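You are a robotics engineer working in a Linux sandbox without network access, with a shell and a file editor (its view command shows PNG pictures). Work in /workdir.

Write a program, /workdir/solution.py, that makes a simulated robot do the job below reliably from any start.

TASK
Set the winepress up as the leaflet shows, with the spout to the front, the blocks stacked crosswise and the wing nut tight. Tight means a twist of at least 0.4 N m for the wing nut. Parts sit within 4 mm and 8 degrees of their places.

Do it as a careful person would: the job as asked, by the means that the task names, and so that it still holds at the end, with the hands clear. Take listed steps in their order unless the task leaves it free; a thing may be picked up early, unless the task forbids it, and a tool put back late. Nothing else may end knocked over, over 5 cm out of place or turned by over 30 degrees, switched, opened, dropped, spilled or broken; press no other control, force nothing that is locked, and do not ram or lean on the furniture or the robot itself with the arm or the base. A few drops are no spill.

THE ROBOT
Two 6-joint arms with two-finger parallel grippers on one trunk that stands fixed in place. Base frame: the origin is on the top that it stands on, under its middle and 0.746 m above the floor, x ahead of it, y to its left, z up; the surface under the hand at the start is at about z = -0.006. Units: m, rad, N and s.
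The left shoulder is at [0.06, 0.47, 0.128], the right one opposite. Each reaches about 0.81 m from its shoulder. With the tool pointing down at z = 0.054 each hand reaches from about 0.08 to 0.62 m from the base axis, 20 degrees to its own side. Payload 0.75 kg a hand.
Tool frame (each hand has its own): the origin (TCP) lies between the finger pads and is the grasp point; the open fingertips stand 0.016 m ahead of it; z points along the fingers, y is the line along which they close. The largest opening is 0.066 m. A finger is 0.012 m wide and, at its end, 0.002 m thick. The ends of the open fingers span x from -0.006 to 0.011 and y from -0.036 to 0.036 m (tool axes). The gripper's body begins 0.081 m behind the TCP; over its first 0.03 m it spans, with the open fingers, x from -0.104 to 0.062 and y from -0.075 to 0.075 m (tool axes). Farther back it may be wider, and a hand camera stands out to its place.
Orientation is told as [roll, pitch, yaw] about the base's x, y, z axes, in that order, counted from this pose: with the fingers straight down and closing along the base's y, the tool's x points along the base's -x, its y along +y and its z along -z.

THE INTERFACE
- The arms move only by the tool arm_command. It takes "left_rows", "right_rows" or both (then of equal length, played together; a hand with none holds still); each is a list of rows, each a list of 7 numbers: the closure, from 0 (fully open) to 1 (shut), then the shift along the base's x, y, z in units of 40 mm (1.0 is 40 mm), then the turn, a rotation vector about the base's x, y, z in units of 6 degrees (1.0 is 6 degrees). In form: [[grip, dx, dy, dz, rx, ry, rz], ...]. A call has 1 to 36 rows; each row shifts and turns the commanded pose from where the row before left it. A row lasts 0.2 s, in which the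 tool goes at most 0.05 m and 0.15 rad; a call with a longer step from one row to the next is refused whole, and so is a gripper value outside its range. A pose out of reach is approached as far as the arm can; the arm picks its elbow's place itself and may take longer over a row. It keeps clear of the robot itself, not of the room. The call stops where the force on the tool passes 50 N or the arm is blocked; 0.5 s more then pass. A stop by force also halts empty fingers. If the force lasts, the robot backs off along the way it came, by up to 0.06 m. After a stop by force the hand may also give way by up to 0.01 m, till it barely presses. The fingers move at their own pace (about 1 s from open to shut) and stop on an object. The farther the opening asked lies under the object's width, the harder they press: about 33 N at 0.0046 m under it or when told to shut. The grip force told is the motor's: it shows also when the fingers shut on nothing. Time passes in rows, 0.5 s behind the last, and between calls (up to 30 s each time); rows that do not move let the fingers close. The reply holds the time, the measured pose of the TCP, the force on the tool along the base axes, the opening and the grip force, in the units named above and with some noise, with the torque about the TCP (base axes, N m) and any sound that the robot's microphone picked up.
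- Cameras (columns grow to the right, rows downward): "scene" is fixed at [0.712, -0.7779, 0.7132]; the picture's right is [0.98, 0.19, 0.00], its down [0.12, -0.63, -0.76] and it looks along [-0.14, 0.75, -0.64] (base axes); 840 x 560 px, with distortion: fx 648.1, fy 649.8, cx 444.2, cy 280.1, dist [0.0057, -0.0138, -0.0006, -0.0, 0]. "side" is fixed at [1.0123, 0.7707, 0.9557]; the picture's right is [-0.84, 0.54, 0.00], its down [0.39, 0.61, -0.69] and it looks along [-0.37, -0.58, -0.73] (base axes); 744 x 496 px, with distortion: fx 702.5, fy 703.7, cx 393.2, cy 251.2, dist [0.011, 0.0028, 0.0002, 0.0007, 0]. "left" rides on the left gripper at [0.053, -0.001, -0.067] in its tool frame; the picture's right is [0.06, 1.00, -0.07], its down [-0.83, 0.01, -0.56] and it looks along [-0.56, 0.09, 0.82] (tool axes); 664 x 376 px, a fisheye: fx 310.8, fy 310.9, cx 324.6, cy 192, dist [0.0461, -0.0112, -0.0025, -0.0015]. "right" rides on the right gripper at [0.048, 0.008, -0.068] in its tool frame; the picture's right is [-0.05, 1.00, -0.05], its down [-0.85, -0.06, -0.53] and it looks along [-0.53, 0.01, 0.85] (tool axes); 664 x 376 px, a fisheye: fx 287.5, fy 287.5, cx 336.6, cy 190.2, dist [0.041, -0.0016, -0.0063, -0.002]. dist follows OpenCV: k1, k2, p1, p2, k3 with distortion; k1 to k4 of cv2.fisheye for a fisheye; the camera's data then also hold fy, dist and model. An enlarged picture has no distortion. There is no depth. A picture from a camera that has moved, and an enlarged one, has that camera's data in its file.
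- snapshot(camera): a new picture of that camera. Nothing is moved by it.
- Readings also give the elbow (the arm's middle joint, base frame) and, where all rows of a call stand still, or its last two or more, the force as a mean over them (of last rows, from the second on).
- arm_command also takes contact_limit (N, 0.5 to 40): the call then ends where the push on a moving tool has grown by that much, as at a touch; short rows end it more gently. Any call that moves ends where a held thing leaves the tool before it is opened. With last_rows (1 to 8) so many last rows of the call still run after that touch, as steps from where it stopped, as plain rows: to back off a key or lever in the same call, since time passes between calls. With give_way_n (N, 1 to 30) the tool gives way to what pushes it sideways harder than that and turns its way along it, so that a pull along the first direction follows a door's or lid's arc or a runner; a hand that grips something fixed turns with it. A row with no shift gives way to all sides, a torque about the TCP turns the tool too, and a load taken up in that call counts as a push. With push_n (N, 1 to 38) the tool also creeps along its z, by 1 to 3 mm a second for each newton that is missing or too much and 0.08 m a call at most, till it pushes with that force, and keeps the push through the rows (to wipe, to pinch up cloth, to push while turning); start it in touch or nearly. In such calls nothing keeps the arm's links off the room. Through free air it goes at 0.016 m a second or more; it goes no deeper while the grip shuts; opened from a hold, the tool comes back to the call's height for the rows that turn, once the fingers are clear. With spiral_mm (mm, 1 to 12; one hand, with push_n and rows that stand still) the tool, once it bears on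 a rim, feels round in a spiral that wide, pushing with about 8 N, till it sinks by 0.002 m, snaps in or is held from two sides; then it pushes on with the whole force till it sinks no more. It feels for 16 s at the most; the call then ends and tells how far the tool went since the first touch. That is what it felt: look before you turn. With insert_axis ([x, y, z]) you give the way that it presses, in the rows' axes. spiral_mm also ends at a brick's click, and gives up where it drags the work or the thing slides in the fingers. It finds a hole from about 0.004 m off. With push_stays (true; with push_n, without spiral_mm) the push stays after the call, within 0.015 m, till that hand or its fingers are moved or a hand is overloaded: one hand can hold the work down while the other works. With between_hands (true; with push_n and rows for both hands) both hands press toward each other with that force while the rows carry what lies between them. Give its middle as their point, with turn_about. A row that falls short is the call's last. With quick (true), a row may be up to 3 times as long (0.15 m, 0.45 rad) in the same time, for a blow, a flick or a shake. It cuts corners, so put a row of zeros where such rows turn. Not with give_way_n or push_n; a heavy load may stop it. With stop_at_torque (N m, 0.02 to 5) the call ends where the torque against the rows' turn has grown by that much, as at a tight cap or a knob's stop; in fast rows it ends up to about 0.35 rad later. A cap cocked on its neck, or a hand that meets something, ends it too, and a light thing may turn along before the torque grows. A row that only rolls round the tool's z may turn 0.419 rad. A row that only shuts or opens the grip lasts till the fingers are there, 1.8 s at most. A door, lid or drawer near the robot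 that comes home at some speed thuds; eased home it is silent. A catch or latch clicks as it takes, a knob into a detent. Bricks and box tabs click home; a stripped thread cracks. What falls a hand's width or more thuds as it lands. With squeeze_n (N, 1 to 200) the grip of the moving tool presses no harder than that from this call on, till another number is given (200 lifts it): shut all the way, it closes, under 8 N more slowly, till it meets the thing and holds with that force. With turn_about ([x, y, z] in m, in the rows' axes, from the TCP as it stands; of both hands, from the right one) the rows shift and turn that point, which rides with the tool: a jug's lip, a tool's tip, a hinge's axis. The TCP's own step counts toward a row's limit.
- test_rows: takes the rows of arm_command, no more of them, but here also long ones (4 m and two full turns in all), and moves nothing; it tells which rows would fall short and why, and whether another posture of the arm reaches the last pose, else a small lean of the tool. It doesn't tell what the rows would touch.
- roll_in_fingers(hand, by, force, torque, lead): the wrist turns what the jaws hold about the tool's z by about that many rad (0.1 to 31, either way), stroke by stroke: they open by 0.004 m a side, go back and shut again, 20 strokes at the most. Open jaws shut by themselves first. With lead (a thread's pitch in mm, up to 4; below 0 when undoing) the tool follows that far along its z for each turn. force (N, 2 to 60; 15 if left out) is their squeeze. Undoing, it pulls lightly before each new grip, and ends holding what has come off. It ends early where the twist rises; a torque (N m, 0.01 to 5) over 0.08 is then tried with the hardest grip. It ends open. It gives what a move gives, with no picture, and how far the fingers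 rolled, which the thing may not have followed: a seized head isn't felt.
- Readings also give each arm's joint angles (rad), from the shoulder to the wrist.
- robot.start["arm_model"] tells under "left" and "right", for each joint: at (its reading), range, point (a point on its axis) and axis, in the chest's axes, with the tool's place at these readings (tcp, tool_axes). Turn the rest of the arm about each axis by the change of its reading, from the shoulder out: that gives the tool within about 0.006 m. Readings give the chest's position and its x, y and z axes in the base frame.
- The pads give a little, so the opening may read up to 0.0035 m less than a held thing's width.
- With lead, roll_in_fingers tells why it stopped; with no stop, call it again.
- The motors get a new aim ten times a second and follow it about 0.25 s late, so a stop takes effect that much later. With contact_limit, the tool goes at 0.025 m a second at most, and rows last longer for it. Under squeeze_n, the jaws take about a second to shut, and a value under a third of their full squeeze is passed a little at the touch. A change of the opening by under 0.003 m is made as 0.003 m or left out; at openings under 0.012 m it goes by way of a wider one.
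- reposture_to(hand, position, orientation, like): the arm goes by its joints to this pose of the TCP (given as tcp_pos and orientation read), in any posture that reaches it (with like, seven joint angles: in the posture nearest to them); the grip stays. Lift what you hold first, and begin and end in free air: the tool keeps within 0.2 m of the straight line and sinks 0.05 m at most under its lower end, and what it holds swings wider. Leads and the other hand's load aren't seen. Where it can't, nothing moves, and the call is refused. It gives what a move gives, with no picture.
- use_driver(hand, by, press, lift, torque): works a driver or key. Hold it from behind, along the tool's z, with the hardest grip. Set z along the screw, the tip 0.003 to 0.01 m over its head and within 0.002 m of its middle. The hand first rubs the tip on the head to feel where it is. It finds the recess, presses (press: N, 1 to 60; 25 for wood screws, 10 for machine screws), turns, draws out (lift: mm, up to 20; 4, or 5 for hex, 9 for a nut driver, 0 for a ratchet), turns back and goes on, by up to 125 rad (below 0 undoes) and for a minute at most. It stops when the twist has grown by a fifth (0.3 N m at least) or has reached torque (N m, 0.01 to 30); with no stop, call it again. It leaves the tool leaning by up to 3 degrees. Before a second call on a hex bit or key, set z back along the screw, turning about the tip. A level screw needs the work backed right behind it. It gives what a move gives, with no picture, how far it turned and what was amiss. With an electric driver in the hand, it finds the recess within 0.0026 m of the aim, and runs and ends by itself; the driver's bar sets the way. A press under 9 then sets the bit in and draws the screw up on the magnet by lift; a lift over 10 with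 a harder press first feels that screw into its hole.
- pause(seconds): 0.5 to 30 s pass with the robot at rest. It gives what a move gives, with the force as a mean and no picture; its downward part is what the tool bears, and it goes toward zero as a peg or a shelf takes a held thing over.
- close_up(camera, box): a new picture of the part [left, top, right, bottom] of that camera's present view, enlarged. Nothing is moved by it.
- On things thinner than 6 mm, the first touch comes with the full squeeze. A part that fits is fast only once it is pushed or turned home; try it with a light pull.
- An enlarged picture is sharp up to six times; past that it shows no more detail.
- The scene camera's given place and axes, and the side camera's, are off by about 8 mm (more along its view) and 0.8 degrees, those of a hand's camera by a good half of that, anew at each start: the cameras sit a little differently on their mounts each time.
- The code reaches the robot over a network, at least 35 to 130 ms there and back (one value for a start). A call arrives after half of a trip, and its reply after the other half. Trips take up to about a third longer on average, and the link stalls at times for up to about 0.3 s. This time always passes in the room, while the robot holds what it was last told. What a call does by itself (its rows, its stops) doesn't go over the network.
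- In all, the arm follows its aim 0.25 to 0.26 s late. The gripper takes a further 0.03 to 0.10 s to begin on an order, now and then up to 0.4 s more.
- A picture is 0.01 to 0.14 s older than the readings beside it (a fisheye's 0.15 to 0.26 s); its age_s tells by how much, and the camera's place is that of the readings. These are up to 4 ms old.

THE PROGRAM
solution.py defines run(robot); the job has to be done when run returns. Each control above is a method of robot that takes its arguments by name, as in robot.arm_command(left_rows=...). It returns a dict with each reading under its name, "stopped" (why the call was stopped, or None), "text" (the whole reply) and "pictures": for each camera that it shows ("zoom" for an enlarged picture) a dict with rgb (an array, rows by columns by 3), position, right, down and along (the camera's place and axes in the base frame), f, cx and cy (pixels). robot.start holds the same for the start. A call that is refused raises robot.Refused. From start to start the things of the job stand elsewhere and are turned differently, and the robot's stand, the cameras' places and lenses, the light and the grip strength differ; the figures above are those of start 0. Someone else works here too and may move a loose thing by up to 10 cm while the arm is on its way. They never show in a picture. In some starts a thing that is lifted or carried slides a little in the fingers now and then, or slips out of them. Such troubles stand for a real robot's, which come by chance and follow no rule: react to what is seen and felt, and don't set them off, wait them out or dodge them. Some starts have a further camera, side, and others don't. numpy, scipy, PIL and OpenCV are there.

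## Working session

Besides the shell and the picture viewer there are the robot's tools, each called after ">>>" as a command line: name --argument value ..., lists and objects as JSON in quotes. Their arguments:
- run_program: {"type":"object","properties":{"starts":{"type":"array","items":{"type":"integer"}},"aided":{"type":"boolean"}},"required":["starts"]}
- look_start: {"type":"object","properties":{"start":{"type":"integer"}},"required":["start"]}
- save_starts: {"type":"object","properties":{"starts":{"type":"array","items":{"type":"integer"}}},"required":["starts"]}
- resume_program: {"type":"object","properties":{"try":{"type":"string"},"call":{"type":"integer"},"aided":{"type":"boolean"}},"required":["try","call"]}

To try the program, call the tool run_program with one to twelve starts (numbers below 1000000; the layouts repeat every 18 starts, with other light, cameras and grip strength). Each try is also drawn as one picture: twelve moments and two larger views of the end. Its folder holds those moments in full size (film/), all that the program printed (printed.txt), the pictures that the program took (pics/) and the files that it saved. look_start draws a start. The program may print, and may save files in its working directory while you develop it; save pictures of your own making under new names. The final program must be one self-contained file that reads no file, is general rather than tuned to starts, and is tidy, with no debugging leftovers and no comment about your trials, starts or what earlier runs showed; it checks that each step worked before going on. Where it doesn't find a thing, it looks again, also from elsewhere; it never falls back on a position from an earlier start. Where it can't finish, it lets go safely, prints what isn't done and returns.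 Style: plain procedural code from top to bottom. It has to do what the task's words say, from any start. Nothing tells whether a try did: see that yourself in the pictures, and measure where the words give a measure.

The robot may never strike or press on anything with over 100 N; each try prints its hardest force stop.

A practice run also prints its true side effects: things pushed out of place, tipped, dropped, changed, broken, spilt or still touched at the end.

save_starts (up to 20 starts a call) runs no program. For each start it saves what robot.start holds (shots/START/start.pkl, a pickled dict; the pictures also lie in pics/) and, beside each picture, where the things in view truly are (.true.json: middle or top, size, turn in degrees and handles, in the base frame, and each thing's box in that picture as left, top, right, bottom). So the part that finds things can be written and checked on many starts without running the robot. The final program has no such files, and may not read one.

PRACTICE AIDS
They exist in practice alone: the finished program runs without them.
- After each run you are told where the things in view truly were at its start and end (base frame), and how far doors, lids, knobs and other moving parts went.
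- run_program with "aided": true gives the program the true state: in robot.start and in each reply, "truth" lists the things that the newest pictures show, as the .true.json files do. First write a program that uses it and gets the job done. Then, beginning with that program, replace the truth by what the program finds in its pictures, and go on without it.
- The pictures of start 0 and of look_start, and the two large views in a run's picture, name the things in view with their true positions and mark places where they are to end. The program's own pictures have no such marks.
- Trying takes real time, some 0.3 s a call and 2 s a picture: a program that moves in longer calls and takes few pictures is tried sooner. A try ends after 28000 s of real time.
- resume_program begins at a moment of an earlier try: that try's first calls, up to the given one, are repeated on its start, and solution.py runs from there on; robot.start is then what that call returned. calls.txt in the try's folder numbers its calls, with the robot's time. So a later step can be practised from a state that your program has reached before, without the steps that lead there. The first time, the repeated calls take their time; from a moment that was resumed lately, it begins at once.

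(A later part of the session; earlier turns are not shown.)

```bash
cd /workdir && export OMP_NUM_THREADS=1 OPENBLAS_NUM_THREADS=1 && cat runs/046_start1804/printed.txt | tail -5; grep -E "SITS|WIND|STEP|Mishap|REVIEW" runs/046_start1804/log.txt | cut -c1-330
```

```text
Not done: the lower blocks in place.
c54 t115 STEP pan
c99 t180 SITS True pan [0.2 0.4 0.1 0.1 0.1 0.1] | pan true [ 1.2 -0.7 33.9] y0 t0 err [-0.8  0.5 -0.7] y0 t0
c99 t180 SITS True pan [0.2 0.4 0.1 0.1 0.1 0.1] | pan true [ 1.2 -0.7 33.9] y0 t0 err [-0.8  0.5 -0.7] y0 t0
c99 t180 STEP basket
c142 t248 SITS True basket [-0.5 -0.4 -0.   0.   0.  -0.3] | basket true [ 0.3  0.6 37. ] y180 t0 err [-0.7 -0.2 -0. ] y-0 t0
c142 t248 SITS True basket [-0.5 -0.4 -0.   0.   0.  -0.3] | basket true [ 0.3  0.6 37. ] y180 t0 err [-0.7 -0.2 -0. ] y-0 t0
c142 t248 STEP moon
c204 t341 SITS True moon 1 [ 0.9 -0.4 -0.2  0.  -0.  -0.4] | moon 1 true [ 0.2 -1.1 92.9] y180 t0 err [-0.6  0.3 -0.6] y-0 t0
c204 t341 SITS True moon 1 [ 0.9 -0.4 -0.2  0.  -0.  -0.4] | moon 1 true [ 0.2 -1.1 92.9] y180 t0 err [-0.6  0.3 -0.6] y-0 t0
c287 t480 SITS True moon 2 [ 0.6 -0.2 -0.1 -0.3  0.1  0.4] | moon 2 true [ 0.5 -0.7 92.9] y0 t0 err [-0.7  0.2 -0.5] y0 t0
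c287 t480 SITS True moon 1 [ 1.  -0.4 -0.2  0.1  0.  -0.4] | moon 1 true [ 0.2 -1.1 92.9] y180 t0 err [-0.5  0.2 -0.6] y-0 t0
c287 t480 SITS True moon 2 [ 0.6 -0.2 -0.1 -0.3  0.1  0.4] | moon 2 true [ 0.5 -0.7 92.9] y0 t0 err [-0.7  0.2 -0.5] y0 t0
c287 t480 STEP lower
c320 t535 SITS False block 3 [-0.7 -2.  -0.2 -0.  -0.3  0.1] | block 3 true [ -2.2  21.5 121.8] y-179 t0 err [-0.2  0.6 -0.2] y0 t0
c356 t586 SITS True block 3 [ 0.6 -0.4 -0.   0.  -0.3  0. ] | block 3 true [  0.9 -22.4 121.8] y-179 t0 err [-0.8  0.5 -0. ] y0 t0
c356 t586 SITS True block 3 [ 0.6 -0.4 -0.   0.  -0.3  0. ] | block 3 true [  0.9 -22.4 121.8] y-179 t0 err [-0.8  0.5 -0. ] y0 t0
c394 t648 SITS True block 1 [ 0.7 -0.4 -0.1 -0.1 -0.2  0.3] | block 1 true [ -0.1  20.6 121.8] y1 t0 err [-0.5  0.1 -0. ] y0 t0
c394 t648 SITS True block 3 [ 0.4 -0.2 -0.1  0.  -0.1 -0. ] | block 3 true [  0.9 -22.4 121.8] y-179 t0 err [-0.7  0.6 -0. ] y-0 t0
c394 t648 SITS True block 1 [ 0.7 -0.4 -0.1 -0.1 -0.2  0.3] | block 1 true [ -0.1  20.6 121.8] y1 t0 err [-0.5  0.1 -0. ] y0 t0
c394 t648 STEP upper
c425 t694 SITS True block 2 [ 1.4  0.5 -0.2 -0.5  0.1  0.5] | block 2 true [ 22.4  -0.9 140.8] y-88 t0 err [-0.3 -0.1  0.4] y-0 t0
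c425 t694 SITS True block 2 [ 1.4  0.5 -0.2 -0.5  0.1  0.5] | block 2 true [ 22.4  -0.9 140.8] y-88 t0 err [-0.3 -0.1  0.4] y-0 t0
c463 t753 SITS True block 4 [ 0.2 -0.2 -0.1  0.1  0.  -0.1] | block 4 true [-21.7  -1.  140.8] y91 t0 err [0.  0.4 0.5] y-0 t0
c463 t753 SITS False block 2 [ 1.6  0.5 -0.1 -0.2  0.   0.5] | block 2 true [ 22.4  -0.9 140.8] y-88 t0 err [-0.3 -0.3  0.4] y-0 t0
c463 t753 SITS True block 4 [ 0.2 -0.2 -0.1  0.1  0.  -0.1] | block 4 true [-21.7  -1.  140.8] y91 t0 err [0.  0.4 0.5] y-0 t0
c499 t797 SITS True block 2 [ 1.4  0.  -0.2 -0.4  0.  -0.7] | block 2 true [ 21.4  -0.9 140.8] y-90 t0 err [ 0.2 -0.   0.4] y0 t0
c499 t797 SITS False block 4 [ 0.6  2.1 -0.2  0.   0.  -1.6] | block 4 true [-18.7  -0.7 140.8] y89 t0 err [-0.6 -0.1  0.4] y0 t0
c499 t797 SITS True block 2 [ 1.4  0.  -0.2 -0.4  0.  -0.7] | block 2 true [ 21.4  -0.9 140.8] y-90 t0 err [ 0.2 -0.   0.4] y0 t0
c530 t836 SITS True block 4 [ 0.3  0.8 -0.1  0.2 -0.   0.2] | block 4 true [-20.7  -0.9 140.8] y91 t0 err [0.1 0.3 0.5] y0 t0
c530 t836 SITS True block 2 [ 1.5  0.2 -0.2 -0.3  0.  -0.8] | block 2 true [ 21.4  -0.9 140.8] y-90 t0 err [ 0.4 -0.1  0.5] y0 t0
c530 t836 SITS True block 4 [ 0.3  0.8 -0.1  0.2 -0.   0.2] | block 4 true [-20.7  -0.9 140.8] y91 t0 err [0.1 0.3 0.5] y0 t0
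c530 t836 STEP plate
c572 t901 SITS True plate [ 1.3  0.1 -0.4  0.  -0.1  0. ] | plate true [  1.4  -1.3 160.3] y-177 t0 err [-1.3  0.   0.2] y-48 t0
c572 t901 SITS True plate [ 1.3  0.1 -0.4  0.  -0.1  0. ] | plate true [  1.4  -1.3 160.3] y-177 t0 err [-1.3  0.   0.2] y-48 t0
c572 t901 STEP nut
c610 t956 SITS True nut [ 0.2 -0.5  0.3  0.1  0.1  0.6] | nut true [  0.3  -0.4 192.9] y166 t0 err [-0.8  0.2  0. ] y-0 t0
c610 t956 SITS True nut [ 0.2 -0.5  0.3  0.1  0.1  0.6] | nut true [  0.3  -0.4 192.9] y166 t0 err [-0.8  0.2  0. ] y-0 t0
c610 t956 STEP tighten
c643 t1008 WIND left -1 3 2 5 0 -2 0 3 3 1 0 0 2 -1 -0 0 gap 9.0 yaw -132 [(0.213, 48.0, 0)] [([0.445, 0.053], 86.0, 0)] pa(1,-1 y0) ba(0,1 y180) mo(1,-1 y180) mo(1,0 y0) bl(2,-21 y-179) bl(4,21 y1) bl(-18,0 y91) bl(23,-1 y-90) pl(1,-1 y-177) nu(0,-0 y-38)
c669 t1053 WIND left 2 3 7 -0 -0 3 -3 5 0 -0 4 3 3 0 gap 8.2 yaw 49 [(0.212, -131.0, 0)] [([0.446, 0.053], 86.0, 0)] pa(1,0 y0) ba(1,2 y180) mo(1,-0 y180) mo(1,1 y0) bl(3,-20 y-179) bl(4,22 y1) bl(-18,1 y91) bl(23,0 y-90) pl(1,-0 y-177) nu(0,1 y143)
c691 t1094 WIND left -3 7 -2 2 -1 -0 3 -3 -1 3 3 0 5 4 0 gap 7.2 yaw -142 [(0.211, 37.0, 0)] [([0.446, 0.053], 86.0, 0)] pa(1,0 y0) ba(1,2 y180) mo(1,-0 y180) mo(1,0 y0) bl(3,-20 y-179) bl(4,22 y1) bl(-18,1 y91) bl(23,0 y-90) pl(1,-0 y-177) nu(0,1 y-49)
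c714 t1135 WIND left 0 8 8 2 1 -2 -2 -5 0 1 1 1 8 0 gap 6.4 yaw 41 [(0.211, -139.0, 0)] [([0.446, 0.053], 86.0, 0)] pa(1,0 y0) ba(1,2 y180) mo(1,-0 y180) mo(1,0 y0) bl(3,-20 y-179) bl(4,22 y1) bl(-18,1 y91) bl(23,0 y-90) pl(1,-0 y-177) nu(0,1 y135)
c737 t1177 WIND left -2 3 -0 1 2 2 1 2 -5 1 3 -5 10 0 gap 5.7 yaw -132 [(0.21, 48.0, 0)] [([0.446, 0.054], 86.0, 0)] pa(0,0 y0) ba(0,2 y180) mo(0,-0 y180) mo(0,0 y0) bl(2,-20 y-179) bl(3,22 y1) bl(-19,1 y91) bl(22,0 y-90) pl(0,-0 y-177) nu(-1,1 y-38)
c762 t1222 WIND left -4 2 4 4 1 -0 3 -2 2 2 3 -0 5 8 0 gap 4.8 yaw 38 [(0.209, -142.0, 0)] [([0.446, 0.054], 86.0, 0)] pa(0,0 y0) ba(0,2 y180) mo(0,-0 y180) mo(0,0 y0) bl(2,-20 y-179) bl(4,22 y1) bl(-19,1 y91) bl(22,0 y-90) pl(0,-0 y-177) nu(-1,1 y132)
c783 t1261 WIND left -2 2 0 -1 -2 -3 -3 -2 -1 4 4 -4 -2 0 gap 4.0 yaw -142 [(0.208, 37.0, 0)] [([0.446, 0.054], 86.0, 0)] pa(0,0 y0) ba(0,2 y180) mo(0,-0 y180) mo(0,0 y0) bl(2,-20 y-179) bl(4,21 y1) bl(-19,1 y91) bl(22,0 y-90) pl(0,-0 y-177) nu(-1,1 y-49)
c806 t1302 WIND left 3 2 -4 -1 0 -4 -5 -1 9 12 26 0 gap 3.3 yaw 79 [(0.207, -101.0, 0)] [([0.454, 0.058], 81.0, 0)] pa(1,0 y-0) ba(1,2 y-180) mo(1,-1 y179) mo(1,0 y-0) bl(2,-21 y-179) bl(4,21 y1) bl(-18,1 y91) bl(23,0 y-90) pl(1,-0 y-177) nu(-0,0 y178)
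c851 t1357 WIND left 4 -4 -5 -1 1 -3 -2 -0 -5 -3 -5 1 gap 3.2 yaw 26 [(0.207, -154.0, 0)] [([0.454, 0.058], 81.0, 0)] pa(1,0 y-0) ba(1,2 y179) mo(2,-1 y179) mo(1,0 y-0) bl(2,-21 y-179) bl(4,21 y1) bl(-18,1 y91) bl(23,0 y-90) pl(1,-0 y-177) nu(-0,0 y125)
c875 t1396 WIND left -1 8 3 -4 2 -1 4 2 1 5 3 -3 0 gap 2.5 yaw -133 [(0.207, 47.0, 0)] [([0.454, 0.058], 81.0, 0)] pa(1,0 y-0) ba(1,2 y179) mo(2,-1 y179) mo(1,0 y-0) bl(2,-21 y-179) bl(4,21 y1) bl(-18,1 y91) bl(23,0 y-90) pl(1,-0 y-177) nu(-0,0 y-34)
c897 t1436 WIND left 2 6 2 5 -3 1 2 -5 1 -0 3 6 5 0 gap 1.7 yaw 52 [(0.206, -129.0, 0)] [([0.454, 0.058], 81.0, 0)] pa(1,0 y-0) ba(1,2 y179) mo(2,-1 y179) mo(1,0 y-0) bl(2,-21 y-179) bl(4,21 y1) bl(-18,1 y91) bl(23,0 y-90) pl(1,-0 y-178) nu(-0,0 y150)
c919 t1476 WIND left 4 2 6 -0 4 2 -3 -1 3 -2 16 2 -9 7 0 gap 0.7 yaw -136 [(0.205, 44.0, 0)] [([0.454, 0.058], 81.0, 0)] pa(1,0 y-0) ba(1,2 y179) mo(2,-1 y179) mo(1,0 y-0) bl(2,-21 y-179) bl(4,21 y1) bl(-18,1 y91) bl(23,0 y-90) pl(1,-0 y-178) nu(-0,0 y-37)
c944 t1521 WIND left 0 -2 9 -3 -1 2 2 -0 -3 1 1 2 9 0 gap -0.1 yaw 49 [(0.204, -131.0, 0)] [([0.454, 0.058], 81.0, 0)] pa(1,0 y-0) ba(1,2 y179) mo(2,-1 y179) mo(1,0 y-0) bl(2,-22 y-179) bl(4,21 y1) bl(-18,1 y91) bl(23,0 y-90) pl(1,-0 y-178) nu(-0,0 y148)
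c959 t1549 WIND left -0 2 -3 -0 6 21 0 gap -0.4 yaw -20 [(0.204, 160.0, 0)] [([0.454, 0.058], 81.0, 0)] pa(1,0 y-0) ba(1,2 y179) mo(2,-1 y179) mo(1,0 y-0) bl(2,-21 y-179) bl(4,21 y1) bl(-18,1 y91) bl(23,0 y-90) pl(1,-0 y-178) nu(-0,0 y79)
c991 t1585 WIND left -9 16 15 22 36 55 49 83 1 gap -0.5 yaw -51 [(0.204, 129.0, 0)] [([0.456, 0.06], 79.0, 0)] pa(-0,-0 y1) ba(0,1 y-180) mo(0,-0 y0) mo(1,-1 y-180) bl(2,-21 y-179) bl(4,20 y1) bl(-19,-0 y92) bl(22,-1 y-89) pl(1,-1 y-177) nu(-0,0 y50)
```

```bash
cd /workdir && cat src/z_run.py; cat dev/hooks.py | head -150
```

```text
# ---------------------------------------------------------------- the job

# For each round of looking: how far ahead and how far to its own side each hand goes.
OVERVIEWS = (((0.39, 0.17), (0.39, 0.42)), ((0.42, 0.29), (0.41, 0.54)), ((0.31, 0.13), (0.33, 0.35)))
JOB = {"pan": "the pan", "basket": "the basket", "moon": "the half moons", "lower": "the lower blocks",
       "upper": "the upper blocks", "plate": "the plate", "nut": "the wing nut"}


def overviews(spots):
    """Pictures of the board from above, taken by the free hands."""
    views = []
    for hand in HANDS:
        for ahead, aside in spots:
            pose = frame((ahead, np.sign(SHOULDER[hand][1]) * aside, 0.28)) @ pointing(0, 4 * DEG)
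            joints = joints_for(hand, pose)
            if not held(hand) and np.isfinite(strain(joints, 0)) and arms_apart(hand, joints[None], read_joints(other(hand))) > 0.05:
                travel(hand, pose)
                open_to(hand, FULL_OPENING)
                views.append(picture(hand))
    return views


def find_things(near, far):
    """Finds what is missing. The things that show best from far serve to tell where the near pictures were taken."""
    present, first = state["reply"], not known(["stand"])
    for what in ("stand", "basket", "pan", "block") if first else ():
        discover(what, far, 0.55)
    for view in near:
        note(view["reply"])
        learn(view)
    for name in known(PARTS) if first else ():
        del state["belief"][name]
    for what in SEARCHES:
        discover(what, near + far, SURE_MATCH)
    note(present)


def survey():
    """Looks over the table, from other places each round, until all things are found."""
    for spots in OVERVIEWS:
        if len(known()) == len(THINGS):
            return
        near = overviews(spots)
        far = list(filter(None, [picture("scene", np.array([0.5, aside, 0.02]), 0.22) for aside in (-0.3, 0, 0.3)]))
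        find_things(near, far)
        if known(["stand"]) and len(known(THINGS[:2])) < 2:
            views = [picture("scene")] + near
            for hand in HANDS:
                stand_by(hand, [tool(other(hand))])
                views.append(picture(hand))
            present = state["reply"]
            find_board(views[1:] + far)
            find_leaflet(views)
            note(present)
    for name in THINGS[2::-1]:
        if not known([name]):
            raise Trouble(f"the {name} is not to be found")


def find_front():
    """Turns the stand's axes so that the FRONT label lies along -y. Where two gaps have no label, it is in the third."""
    seen = [np.full(3, np.nan)]
    for swing in (0, 15, 30):
        for hand in HANDS:
            stand_by(hand, [tool(other(hand))], swing * DEG)
        views = filter(None, [picture(camera, middle_of("stand"), 0.12) for camera in (*HANDS, "scene")])
        views = [view for view in views if learn(view).get("stand", 0) >= GOOD_MATCH]
        check_places(HANDS[0])
        check_turn("stand", views)
        seen += [paleness(view) for view in views]
        pale = np.ma.median(np.ma.masked_invalid(seen), 0).filled(1.35)
        if pale.max() - np.median(pale) > 0.12:
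            state["belief"]["stand"] = place("stand") @ about(Z, pale.argmax() * 120 * DEG)
            return
    raise Trouble("the stand's front does not show")


def let_fall(name):
    """Supposes that a part which has left the fingers lies on whatever was below it."""
    hand_over(name, None)
    tree = obstacles(name, "stand")
    while clearance(apply(place(name), skin(name)), tree, 0.003).min() > 0.0015:
        state["belief"][name] = raised(place(name), -0.0015)
    loosen([name], JUMP, middle_of(name))


def recover():
    """After a mishap: shuns the last grip, frees the hands, and finds what is no longer where it was."""
    state["tried"] += state["tried"][-1:]
    for hand in HANDS:
        name = held(hand)
        if name and holds(hand, name):
            continue
        if name:
            let_fall(name)
        if state["closure"][hand] == 1:
            open_to(hand, reading(hand, "finger_gap") + 0.012)
        if least_room(hand, read_joints(hand)[None], FULL_OPENING, obstacles())[0] < 0.006:
            back_off(hand)
        if name and not sees(name, hand, other(hand), "scene"):
            del state["belief"][name]
    survey()
    if state["seats"] and "nut" not in stack():
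        unseat(misplaced())


def attempt(step, *arguments):
    """Does a step. After a mishap it puts things in order and tries again, a few times."""
    for count in range(10):
        try:
            if count:
                recover()
            return step(*arguments)
        except (Trouble, state["robot"].Refused) as trouble:
            reason = str(trouble)
            print(f"Mishap: {reason}.")
    raise Trouble(reason)


def withdraw():
    for name in known([held(hand) for hand in HANDS]):
        move_aside(name, place("stand")[:3, 3])
    for hand in HANDS if known(["stand"]) else ():
        stand_by(hand, [tool(other(hand))])


def left_undone(torque):
    """What is not as the leaflet shows."""
    if state["seats"]:
        for name in misplaced():
            del state["seats"][name]
    return [f"{what} in place" for step, what in JOB.items() if vacant(step)] + ([] if torque > TIGHT else ["the wing nut tight"])


def run(robot):
    begin(robot)
    for hand in HANDS:
        fit(prepared(state["lenses"][hand], hand), fingers(hand))
    torque = 0.0
    try:
        attempt(survey)
        attempt(slide_between_arms)
        attempt(find_front)
        for step, what in JOB.items():
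            attempt(fill, step)
            if vacant(step):
                raise Trouble(f"{what} will not sit right")
        torque = attempt(tighten)
    except Trouble as trouble:
        print(f"Giving up: {trouble}.")
    try:
        attempt(withdraw)
    except Trouble as trouble:
        print(f"The hands are not clear: {trouble}.")
    undone = left_undone(torque)
    print(f"Not done: {', '.join(undone)}." if undone else f"The winepress is set up, and its wing nut took {torque:.2f} N m.")
import pickle,time,traceback,os
LOGF=open('log.txt','w'); COUNT=[0]; CALLS=[0]; TRUTH=[None]; T0=time.time()
np.set_printoptions(precision=1,suppress=True,linewidth=220)
def log(*a): print(f"c{CALLS[0]} t{state['reply']['time']:.0f}",*a,file=LOGF,flush=True)
def mm(d): return np.r_[d[:3]*1e3,d[3:]/DEG]
def dump(name,**more):
    s={k:v for k,v in state.items() if k not in('robot','lenses','reply','views')}; s['reply']={k:v for k,v in state['reply'].items() if k not in('pictures','truth')}
    pickle.dump(dict(state=s,truth=TRUTH[0],**more),open(name+'.pkl','wb'))
ROWS=open('rows.pkl','wb')
class Spy:
    def __init__(s,r): s.r=r; s.start=r.start; s.Refused=r.Refused; TRUTH[0]=r.start.get('truth')
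    def __getattr__(s,n):
        def call(**kw):
            r=getattr(s.r,n)(**kw); CALLS[0]+=1
            if n in('snapshot','close_up'): TRUTH[0]=r.get('truth')
            for k in r:
                if 'sound' in k or 'heard' in k: log('SOUND',r[k])
            if n=='arm_command': pickle.dump((CALLS[0],kw,{k:v for k,v in r.items() if k not in('pictures','truth','text')},{h:held(h) for h in HANDS}),ROWS); ROWS.flush()
            if r['stopped']: log('STOPPED',r['stopped'])
            return r
        return call
def wrap(name,after=None,before=None):
    f=globals()[name]
    def g(*a,**k):
        if before: before(*a,**k)
        r=f(*a,**k)
        if after: after(r,*a,**k)
        return r
    globals()[name]=g
def _pic(v,*a,**k):
    if v: n=f"p{CALLS[0]:04d}"; cv2.imwrite(n+'.png',v['rgb'][...,::-1]); dump(n,view={k:x for k,x in v.items() if k not in('rgb','reply','across','down','directions')})
wrap('picture',_pic)
def versus(name):
    if not TRUTH[0] or not any(t['name']=='winepress stand' for t in TRUTH[0]): return ''
    T=true_poses(TRUTH[0],S0[0])[0]; c=[k for k in T if kind(k)==kind(name)]
    if not c: return ''
    rel=inverse(place('stand'))@place(name); back=inverse(T['stand'][0]); mid=np.array([v[1] for v in TRUE.values() if v[0]==kind(name)][0])*S0[0]/1e3
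    k=min(c,key=lambda k:norm(apply(back@T[k][0],mid)-apply(rel,mid))); t=back@T[k][0]
    return f"| {name} true {apply(t,mid)*1e3-t[:3,:3]@mid*1e3} y{heading(t)/DEG:.0f} t{T[k][1]} err {(apply(rel,mid)-apply(t,mid))*1e3} y{wrapped(heading(rel)-heading(t),np.pi)/DEG:.0f} t{np.arccos(min(rel[2,2],1))/DEG:.0f}"
FOCUS=['stand']; S0=[1]
wrap('learn',lambda m,v,*a:log('  look',v['camera'],' '.join(f"{k.replace('finger','f').replace(' ','')[:6]}:{x*100:.0f}" for k,x in m.items()),versus(FOCUS[0]) if len(known(['stand',FOCUS[0]]))==2 else ''))
wrap('glide',lambda r,h,p,*a:log('  glide',h,mm(difference(tool(h),p))))
wrap('travel',lambda r,h,p:log('  travel',h,mm(difference(tool(h),p))))
wrap('open_to',lambda r,h,o:o==0 and log('  shut',h,reading(h,'finger_gap')))
def _pick(n,h,g): FOCUS[0]=n; log('PICK',n,h,'at',place(n)[:3,3]*1e3,'grip',apply(g,PAD)*1e3,'tilt %.0f'%(np.arccos(-g[2,2])/DEG),'wall %.0f'%(time.time()-T0))
wrap('pick',before=_pick)
wrap('jumped',lambda r,n,*a:r and log('JUMP',n,mm(difference(r[n],state['belief'][n]))))
wrap('best_turned',lambda r,n,p,v,*a:n in state['belief'] and log('TURN',n,mm(difference(r,p))[5].round()))
wrap('best_plan',lambda r,n,*a:log('PLAN %.1f'%r[0],r[1],n,'goal' if r[4] is not None else r[3] is not None and r[3][:3,3]*1e3))
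wrap('weigh',lambda r,h:log(' mass %.3f'%state['mass'][kind(held(h))]))
for _n in ('hold_out','put_on','put_down','let_go','line_up'): wrap(_n,before=lambda *a,_n=_n:log(' '+_n))
wrap('sinks',lambda r,h,g,z:log(' sinks',r,'%.1f'%(z*1e3)))
wrap('sits_well',lambda r,n,g:log('SITS',r,n,mm(difference(place(n),on_stand(g))),versus(n)))
wrap('fill',before=lambda s:(log('STEP',s),dump('step_'+s,call=CALLS[0])))
_run=run
def run(robot):
    pickle.dump({k:v for k,v in robot.start.items()},open('start.pkl','wb'))
    if robot.start.get('truth') and any(t['name']=='winepress stand' for t in robot.start['truth']): S0[0]=true_poses(robot.start['truth'])[1]
    try: _run(Spy(robot))
    except Exception as e: log('FAILED',traceback.format_exc()); print('FAILED',repr(e))
    log('END wall %.0f'%(time.time()-T0)); dump('end',call=CALLS[0])
def tyaw(n): return [(t['centre'][2],t['yaw'],t['tilt']) for t in TRUTH[0] or [] if t['name']==n]
for _n in ('tighten',): wrap(_n,before=lambda *a,_n=_n:(log('STEP',_n),dump('step_'+_n,call=CALLS[0])))
DRV=open('drives.pkl','wb')
def _drv(r,h,path): pickle.dump(dict(c=CALLS[0],h=h,path=np.array(path),q=read_joints(h),aim=state['aim'][h],tau=motor_torques(h),held=held(h),w=weight(h),by=[f.name for f in traceback.extract_stack()]),DRV); DRV.flush()
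wrap('drive',_drv)
def stack_truth():
    if not TRUTH[0] or not any(t['name']=='winepress stand' for t in TRUTH[0]): return ''
    T=true_poses(TRUTH[0],S0[0])[0]; S=inverse(T['stand'][0])
    return ' '.join(f"{k[:2]}({(S@p)[0,3]*1e3:.0f},{(S@p)[1,3]*1e3:.0f} y{heading(S@p)/DEG:.0f})" for k,(p,t) in sorted(T.items(),key=lambda a:(round((S@a[1][0])[2,3],2),(S@a[1][0])[:2,3].sum())) if k not in('stand','board') and norm((S@p)[:2,3])<.06)

def print(*a,file=None,flush=False,_p=print):
    _p(*a,file=file,flush=flush)
    if file is None: log('PRINT',*a)
SEEN=[]
def _things(r,*a):
    if not SEEN or not known(['stand']): return log('SURVEY',known(),'wall %.0f'%(time.time()-T0))
    u=[]
    for t in SEEN[::-1]:
        if sum(t['name']==w['name'] for w in u)<{'press block':4,'half moon board':2}.get(t['name'],1) and not any(norm(np.subtract(t['centre'],w['centre']))<.004 for w in u): u.append(t)
    T,s=true_poses(u); S0[0]=s; o=[]; st=place('stand')[:3,3]-T['stand'][0][:3,3]
    for k in known():
        mid=skin(k).mean(0); ms=[m for m in T if kind(m)==kind(k)]
        if ms:
            m=min(ms,key=lambda m:norm(middle_of(k)-apply(T[m][0],mid))); d=(middle_of(k)-apply(T[m][0],mid)-st)*1e3
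            y=wrapped(heading(place(k))-heading(T[m][0]),({'board':180,'leaflet':360}.get(k) or SEARCHES[kind(k)][0])*DEG)/DEG
            if norm(d)>6 or abs(y)>4: o.append(f'{k} {d.round()} y{y:.0f}')
    log('SURVEY missing',[k for k in THINGS if not known([k])],'s %.3f/%.3f'%(scale(),s),(st*1e3).round(),'front %.0f'%(wrapped(heading(place('stand'))-heading(T['stand'][0]))/DEG),*o,'wall %.0f'%(time.time()-T0))
wrap('picture',lambda v,*a:SEEN.extend(TRUTH[0] or []))
for _n in ('survey','find_front','slide_between_arms'): wrap(_n,_things)
wrap('recover',before=lambda:(log('RECOVER'),dump('recover%d'%CALLS[0],call=CALLS[0])))
_loosen=loosen
def _st(): return [(t['centre'][:2],t['yaw'],t['tilt']) for t in TRUTH[0] or [] if t['name']=='winepress stand']
NT=[0]
def _nt(t): a=t[NT[0] if NT[0]<len(t) else 0:]; NT[0]=len(t); return a
wrap('wind',lambda r,h,s:log('WIND',h,' '.join('%.0f'%(x*100) for x in r),int(s),'gap %.1f'%((difference(place('nut'),place('plate'))[2]-.023*scale())*1e3),'yaw %.0f'%(heading(place('nut'))/DEG),tyaw('wing nut'),_st(),stack_truth()))
SB=[0]
wrap('slide_stand',lambda r,s:log('SLID',s*1e3,'went',mm(difference(place('stand'),SB[0])).round(),'reach',[round(float(reach_to(h,0)),3) for h in HANDS],_st()),before=lambda s:SB.__setitem__(0,place('stand')))
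wrap('misplaced',lambda r:log('MISPLACED',r,stack_truth()))
```

```bash
cd /workdir && export OMP_NUM_THREADS=1 OPENBLAS_NUM_THREADS=1 && cat tmp/t43.py; echo ------; cat tmp/t42.py; echo ------; sed -n 150,386p src/g_skills.py
```

```text
# per seated step: torque / nut angle rel. stand / worst block yaw / worst block distance
exec(open('/workdir/dev/off.py').read())
for d in sorted(sum([glob.glob(f'runs/{a}*') for a in sys.argv[1:]],[])):
    L=[l for l in open(d+'/log.txt').read().split('\n') if 'WIND' in l]
    if not L: continue
    restore(d[5:],'end'); s=scale(); c0,c1=[int(l.split()[0][1:]) for l in L[-2:]]; tq=L[-1].split(' gap')[0].split()[4:-1]; o=[]; n0=None
    for f in sorted(glob.glob(d+'/p0*.pkl')):
        if c0<int(f[-8:-4])<=c1:
            D=pickle.load(open(f,'rb'))
            if D['view']['camera']!='scene': continue
            T=true_poses(D['truth'],s)[0]
            if 'stand' not in T: o.append('?'); continue
            S=inverse(T['stand'][0]); B=[S@p for k,(p,_) in T.items() if kind(k)=='block']; G=[g for st in('lower','upper') for sl in places(st) for g in sl]
            n=heading(S@T['nut'][0]) if 'nut' in T else np.nan; n0=n if n0 is None or np.isnan(n0) else n0
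            o.append('%.0f/%.0f/%.1f'%(-wrapped(n-n0)/DEG,max([-wrapped(heading(b),np.pi/2)/DEG for b in B],default=np.nan),max([min(norm((b-g)[:3,3]) for g in G) for b in B],default=np.nan)*1e3))
    print(d[-2:],*[f'{a}:{b}' for a,b in zip(tq+['end'],o)])
------
exec(open('/workdir/dev/off.py').read())
import re
np.set_printoptions(precision=1,suppress=True,linewidth=200)
for d in sorted(sum([glob.glob(f'runs/{a}*') for a in sys.argv[1:]],[])):
    L=open(d+'/log.txt').read().split('\n'); R={}
    for l in L:
        m=re.search(r'SITS True (block \d).*true \[(.*?)\] y(-?\d+).*err \[(.*?)\]',l)
        if m: R[m[1]]=np.array((m[2]+' '+m[4]).split(),float)
    A=np.mean(list(R.values()),0); restore(d[5:],'step_plate'); Rz=place('stand')[:3,:3]
    J=influence('stand'); 
    end=[l for l in L if 'MISPLACED' in l][-1]; y=[int(round(wrapped(float(a)*DEG,np.pi/2)/DEG)) for a in re.findall(r'bl\(\S+ y(-?\d+)\)',end)]
    print(d[5:],'true',(Rz@A[:3])[:2],'err',Rz@A[3:],'tilt mrad',Rz[:2,2]*1e3,'sd',np.sqrt(np.diag(J@state['doubt']@J.T))[3:5]*1e3,'s %.3f'%scale(),y)
------


def back_off(hand):
    """Draws the fingers away, as far as the arm's reach allows."""
    poses = nudged(tool(hand), np.array([[1], [0.7], [0.4]]) * difference(backed_off(tool(hand)), tool(hand)))
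    glide(hand, poses[np.isfinite(strain(joints_for(hand, poses), spare=0)).argmax()])


def release(hand, name):
    """Takes the strain off the arm, opens the fingers just enough and draws them away."""
    drive(hand, [read_joints(hand)])
    open_to(hand, opening_for(name))
    back_off(hand)


def pick(name, hand, grip):
    """Takes a part with this grip, from where it lies or from the other hand."""
    giver = carrier(name)
    grasp(name, hand, grip)
    hand_over(name, hand)
    loosen([name], [0.0015] * 3 + [0.03, 0.03, 0.08], apply(tool(hand), PAD))
    if giver:
        release(giver, name)
    else:
        glide(hand, raised(tool(hand), 0.025), 0.006)
        weigh(hand)
    check_hold(hand)


def let_go(hand):
    name = held(hand)
    hand_over(name, None)
    release(hand, name)
    loosen([name], [0.0015] * 3 + [0.04] * 3)


def carry(hand, pose):
    """Brings the held part to a pose. One that is on the spindle is drawn straight off it first."""
    rise = hover_height(held(hand), inverse(place("stand")) @ place(held(hand)))
    if norm(difference(place(held(hand)), place("stand"))[:2]) < 0.008 and rise > 0:
        glide(hand, raised(tool(hand), rise), 0.006)
    travel(hand, holding(hand, pose))


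def put_down(hand, pose):
    name = held(hand)
    carry(hand, raised(pose, 0.02))
    check_hold(hand, "scene")
    settle(hand, holding(hand, raised(pose, 0.006)), 0.003, 0.002)
    glide(hand, holding(hand, raised(pose, -0.001)), 0.003)
    let_go(hand)
    rest_on(name, "board", 0)
    sees(name, hand, "scene")


def hold_out(hand, pose):
    carry(hand, pose)
    settle(hand, holding(hand, pose), 0.004, 0.006)
    check_hold(hand, other(hand))


def on_stand(goal, height=0.0):
    """A goal in the base frame."""
    return raised(place("stand") @ goal, height)


def line_up(hand, goal, height):
    """Brings the held part over its goal, looking and correcting in turn."""
    for _ in range(4):
        settle(hand, holding(hand, on_stand(goal, height)))
        check_hold(hand, other(hand), "scene")
        check_places(other(hand))
        miss = difference(on_stand(goal, height), place(held(hand)))
        if norm(miss[:2]) < 0.0013 and norm(miss[3:]) < 0.03:
            return


def sinks(hand, goal, height):
    """Lowers the held part to a height over its goal, circling a little if it catches. Tells whether it got there."""
    name, target = held(hand), holding(hand, on_stand(goal, height))
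    glide(hand, target, 0.005)
    for radius in (0.002, 0.0035, None):
        if place(name)[2, 3] < on_stand(goal, height)[2, 3] + 0.005:
            check_hold(hand, other(hand))
            return True
        if radius:
            drive(hand, joints_for(hand, frame([*swept((radius, 0), np.linspace(0, 2 * np.pi, 9)), 0 * Z]) @ target))
    return False


def put_on(hand, goal):
    """Sets the held part on the press. One that is over its place already is not lifted any higher."""
    name = held(hand)
    hover, offset = hover_height(name, goal), difference(place(name), on_stand(goal))
    if norm(offset[:2]) < 0.008 and offset[2] < hover - 0.007:
        hover = max(offset[2], 0.024)
    else:
        beside = {"moon": frame(0.012 * X), "block": frame(0.008 * unit(-inverse(goal)[:3, 3] * Y))}.get(kind(name), frame())
        travel(hand, eased(hand, holding(hand, on_stand(goal @ beside, hover + 0.018))))
    loosen(stack(), 0.0007 * SLID)
    check_hold(hand, other(hand), "scene")
    check_places(other(hand))
    if kind(name) == "moon":
        stages = [(goal @ frame(-0.001 * X), hover), (goal @ frame(-0.0007 * X), 0.01), (goal, 0.002)]
    elif kind(name) == "block":
        stages = [(goal, 0.008), (goal, 0.002)]
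    else:
        stages = [(goal, hover)] + [(goal, height) for height in np.linspace(hover - 0.02, 0.003, int(hover / 0.045) + 1)]
    for _ in range(3):
        line_up(hand, *stages[0])
        if all(sinks(hand, *stage) for stage in stages[1:]):
            break
        glide(hand, holding(hand, on_stand(*stages[0])), 0.006)
    else:
        raise Trouble(f"the {kind(name)} does not go down to its place")
    if kind(name) != "nut":
        settle(hand, holding(hand, on_stand(*stages[-1])), 0.0011, 0.003)
    glide(hand, holding(hand, on_stand(goal, -0.001)), 0.003)
    for names in [stack()] + [[below] for below in stack()[1:]]:
        loosen(names, 0.0005 * SLID)
    let_go(hand)
    state["placed"].append(name)


def sits(name, goal, distance, angle):
    """Whether a part is believed to be within this distance and angle of its goal."""
    centre = frame(skin(name).mean(0))
    miss = difference(place(name) @ centre, on_stand(goal) @ centre)
    leaning = np.arccos(min(place(name)[:3, 2] @ place("stand")[:3, 2], 1))
    return norm(miss[:3]) < distance and (leaning if kind(name) in ("plate", "nut") else norm(miss[3:])) < angle


def sits_well(name, goal):
    """Whether a part has room to spare within its bounds. Less is asked of one that the press centres or that was set anew."""
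    count = state["placed"].count(name)
    distance = {"block": 0.0013, "moon": 0.0019}.get(kind(name), 0.0035) + 0.0004 * count
    return sits(name, goal, min(distance, 0.0035), min(2 + count if name in BLOCKS else 4.5, 4.5) * DEG)


def vacant(step):
    """The places of a step that are not taken yet."""
    seats = [seat for seated, seat in state["seats"].values() if seated == step]
    return [slot for slot in places(step) if not any(norm(difference(goal, seat)) < 0.015 for goal in slot for seat in seats)]


def move_on(name, goals):
    """Takes a part one leg further toward one of these goals. Gives the hand, and the goal once the part is there."""
    cost, hand, grip, pose, goal = best_plan(name, goals)
    if cost > 4 + state["pushes"] and name == "nut" and lies_apart(name) and points_nut():
        return hand, None
    if hand is None:
        raise Trouble(f"no grip on the {kind(name)} leads to its place")
    state["tried"].append((hand, pose if held(hand) else place(name), grip))
    if not held(other(hand)):
        stand_by(other(hand), [raised(end @ grip, height) for end in (place(name), pose) for height in (0, 0.1, 0.2)])
    if held(hand) != name:
        pick(name, hand, grip)
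        return hand, None
    if goal is not None and norm(goal[:2, 3]) < 0.07:
        put_on(hand, goal)
    elif pose[2, 3] > 0.1:
        hold_out(hand, pose)
    else:
        put_down(hand, pose)
    return hand, goal


def aside(name, centre):
    """Free poses on the board that are well away from this point."""
    poses = free_poses(name, obstacles(name))
    poses = poses[norm(poses[:, :3, 3] - centre) > 0.18]
    if len(poses) == 0:
        raise Trouble(f"there is no free spot for the {kind(name)}")
    return poses


def move_aside(name, centre):
    if all(move_on(name, inverse(place("stand")) @ aside(name, centre))[1] is None for _ in range(6)):
        raise Trouble(f"the {kind(name)} does not get to a free spot")


def unseat(names):
    """These parts have to be set anew, and so has all that lies on them."""
    lowest = min([SEAT[state["seats"][name][0]] for name in names], default=np.inf)
    state["seats"] = {part: seat for part, seat in state["seats"].items() if part not in names and SEAT[seat[0]] <= lowest}


def review(name, hand, step, goal):
    """Looks how a part has come to sit, and whether those beside and under it have stayed in their places."""
    near = [part for part, (seated, _) in state["seats"].items() if list(SEAT).index(step) - list(SEAT).index(seated) < 2]
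    views = views_of(name, hand, other(hand), "scene")
    matches = follow([name, *near], views)
    for part in sorted({name, *near, *stack()[2:]} & {"pan", "basket"}):
        check_turn(part, views)
    if matches.get(name, 0) >= GOOD_MATCH and sits_well(name, goal):
        state["seats"][name], state["tried"] = (step, goal), []
    gone = [part for part in near if part in BLOCKS and matches.get(part, 1) < POOR_MATCH]
    unseat(gone + [part for part, (seated, seat) in state["seats"].items()
                   if not (sits_well(part, seat) if seated == step else sits(part, seat, 0.0035 if part in near else 0.004, 7 * DEG))])
    if gone:
        forget(gone)


def misplaced():
    """Looks at the whole press. Gives the parts that are not within the bounds asked."""
    views = views_of("stand", *HANDS, "scene", radius=0.2)
    for name in state["seats"]:
        loosen([name], 0.001 * SLID)
    follow([name for name in stack() if name in ("stand", *LOOSE_FITS)], views, JUMP * FLAT)
    if "basket" in stack():
        check_turn("basket", views)
    return [name for name, (_, seat) in state["seats"].items() if name != "nut" and not sits(name, seat, 0.004, 8 * DEG)]


def advance(step):
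    """Does the next leg of a step. What is in a hand or lies loose on the press comes first, then what lies nearest to it."""
    what, names = "block" if step in ("lower", "upper") else step, [name for name in known(PARTS) if name not in stack()]
    begun = [name for name in names if not lies_apart(name)]
    begun.sort(key=lambda name: (not carrier(name), -middle_of(name)[2]))
    name = next(iter(begun + sorted((name for name in names if kind(name) == what), key=from_spindle)), None)
    if name is None:
        raise Trouble(f"no {what} is to be found")
    goals = [goal for slot in vacant(step) for goal in slot if kind(name) == what and not overlaps(name, on_stand(goal), begun, 0.02)]
    if not goals:
        return move_aside(name, place("stand")[:3, 3])
    hand, goal = move_on(name, goals)
    if goal is not None:
        review(name, hand, step, goal)


def fill(step):
    """Goes on until the places of this step, and of all before it, are taken."""
    for _ in range(30):
        if vacant(step):
            advance(next(earlier for earlier in SEAT if vacant(earlier)))
```

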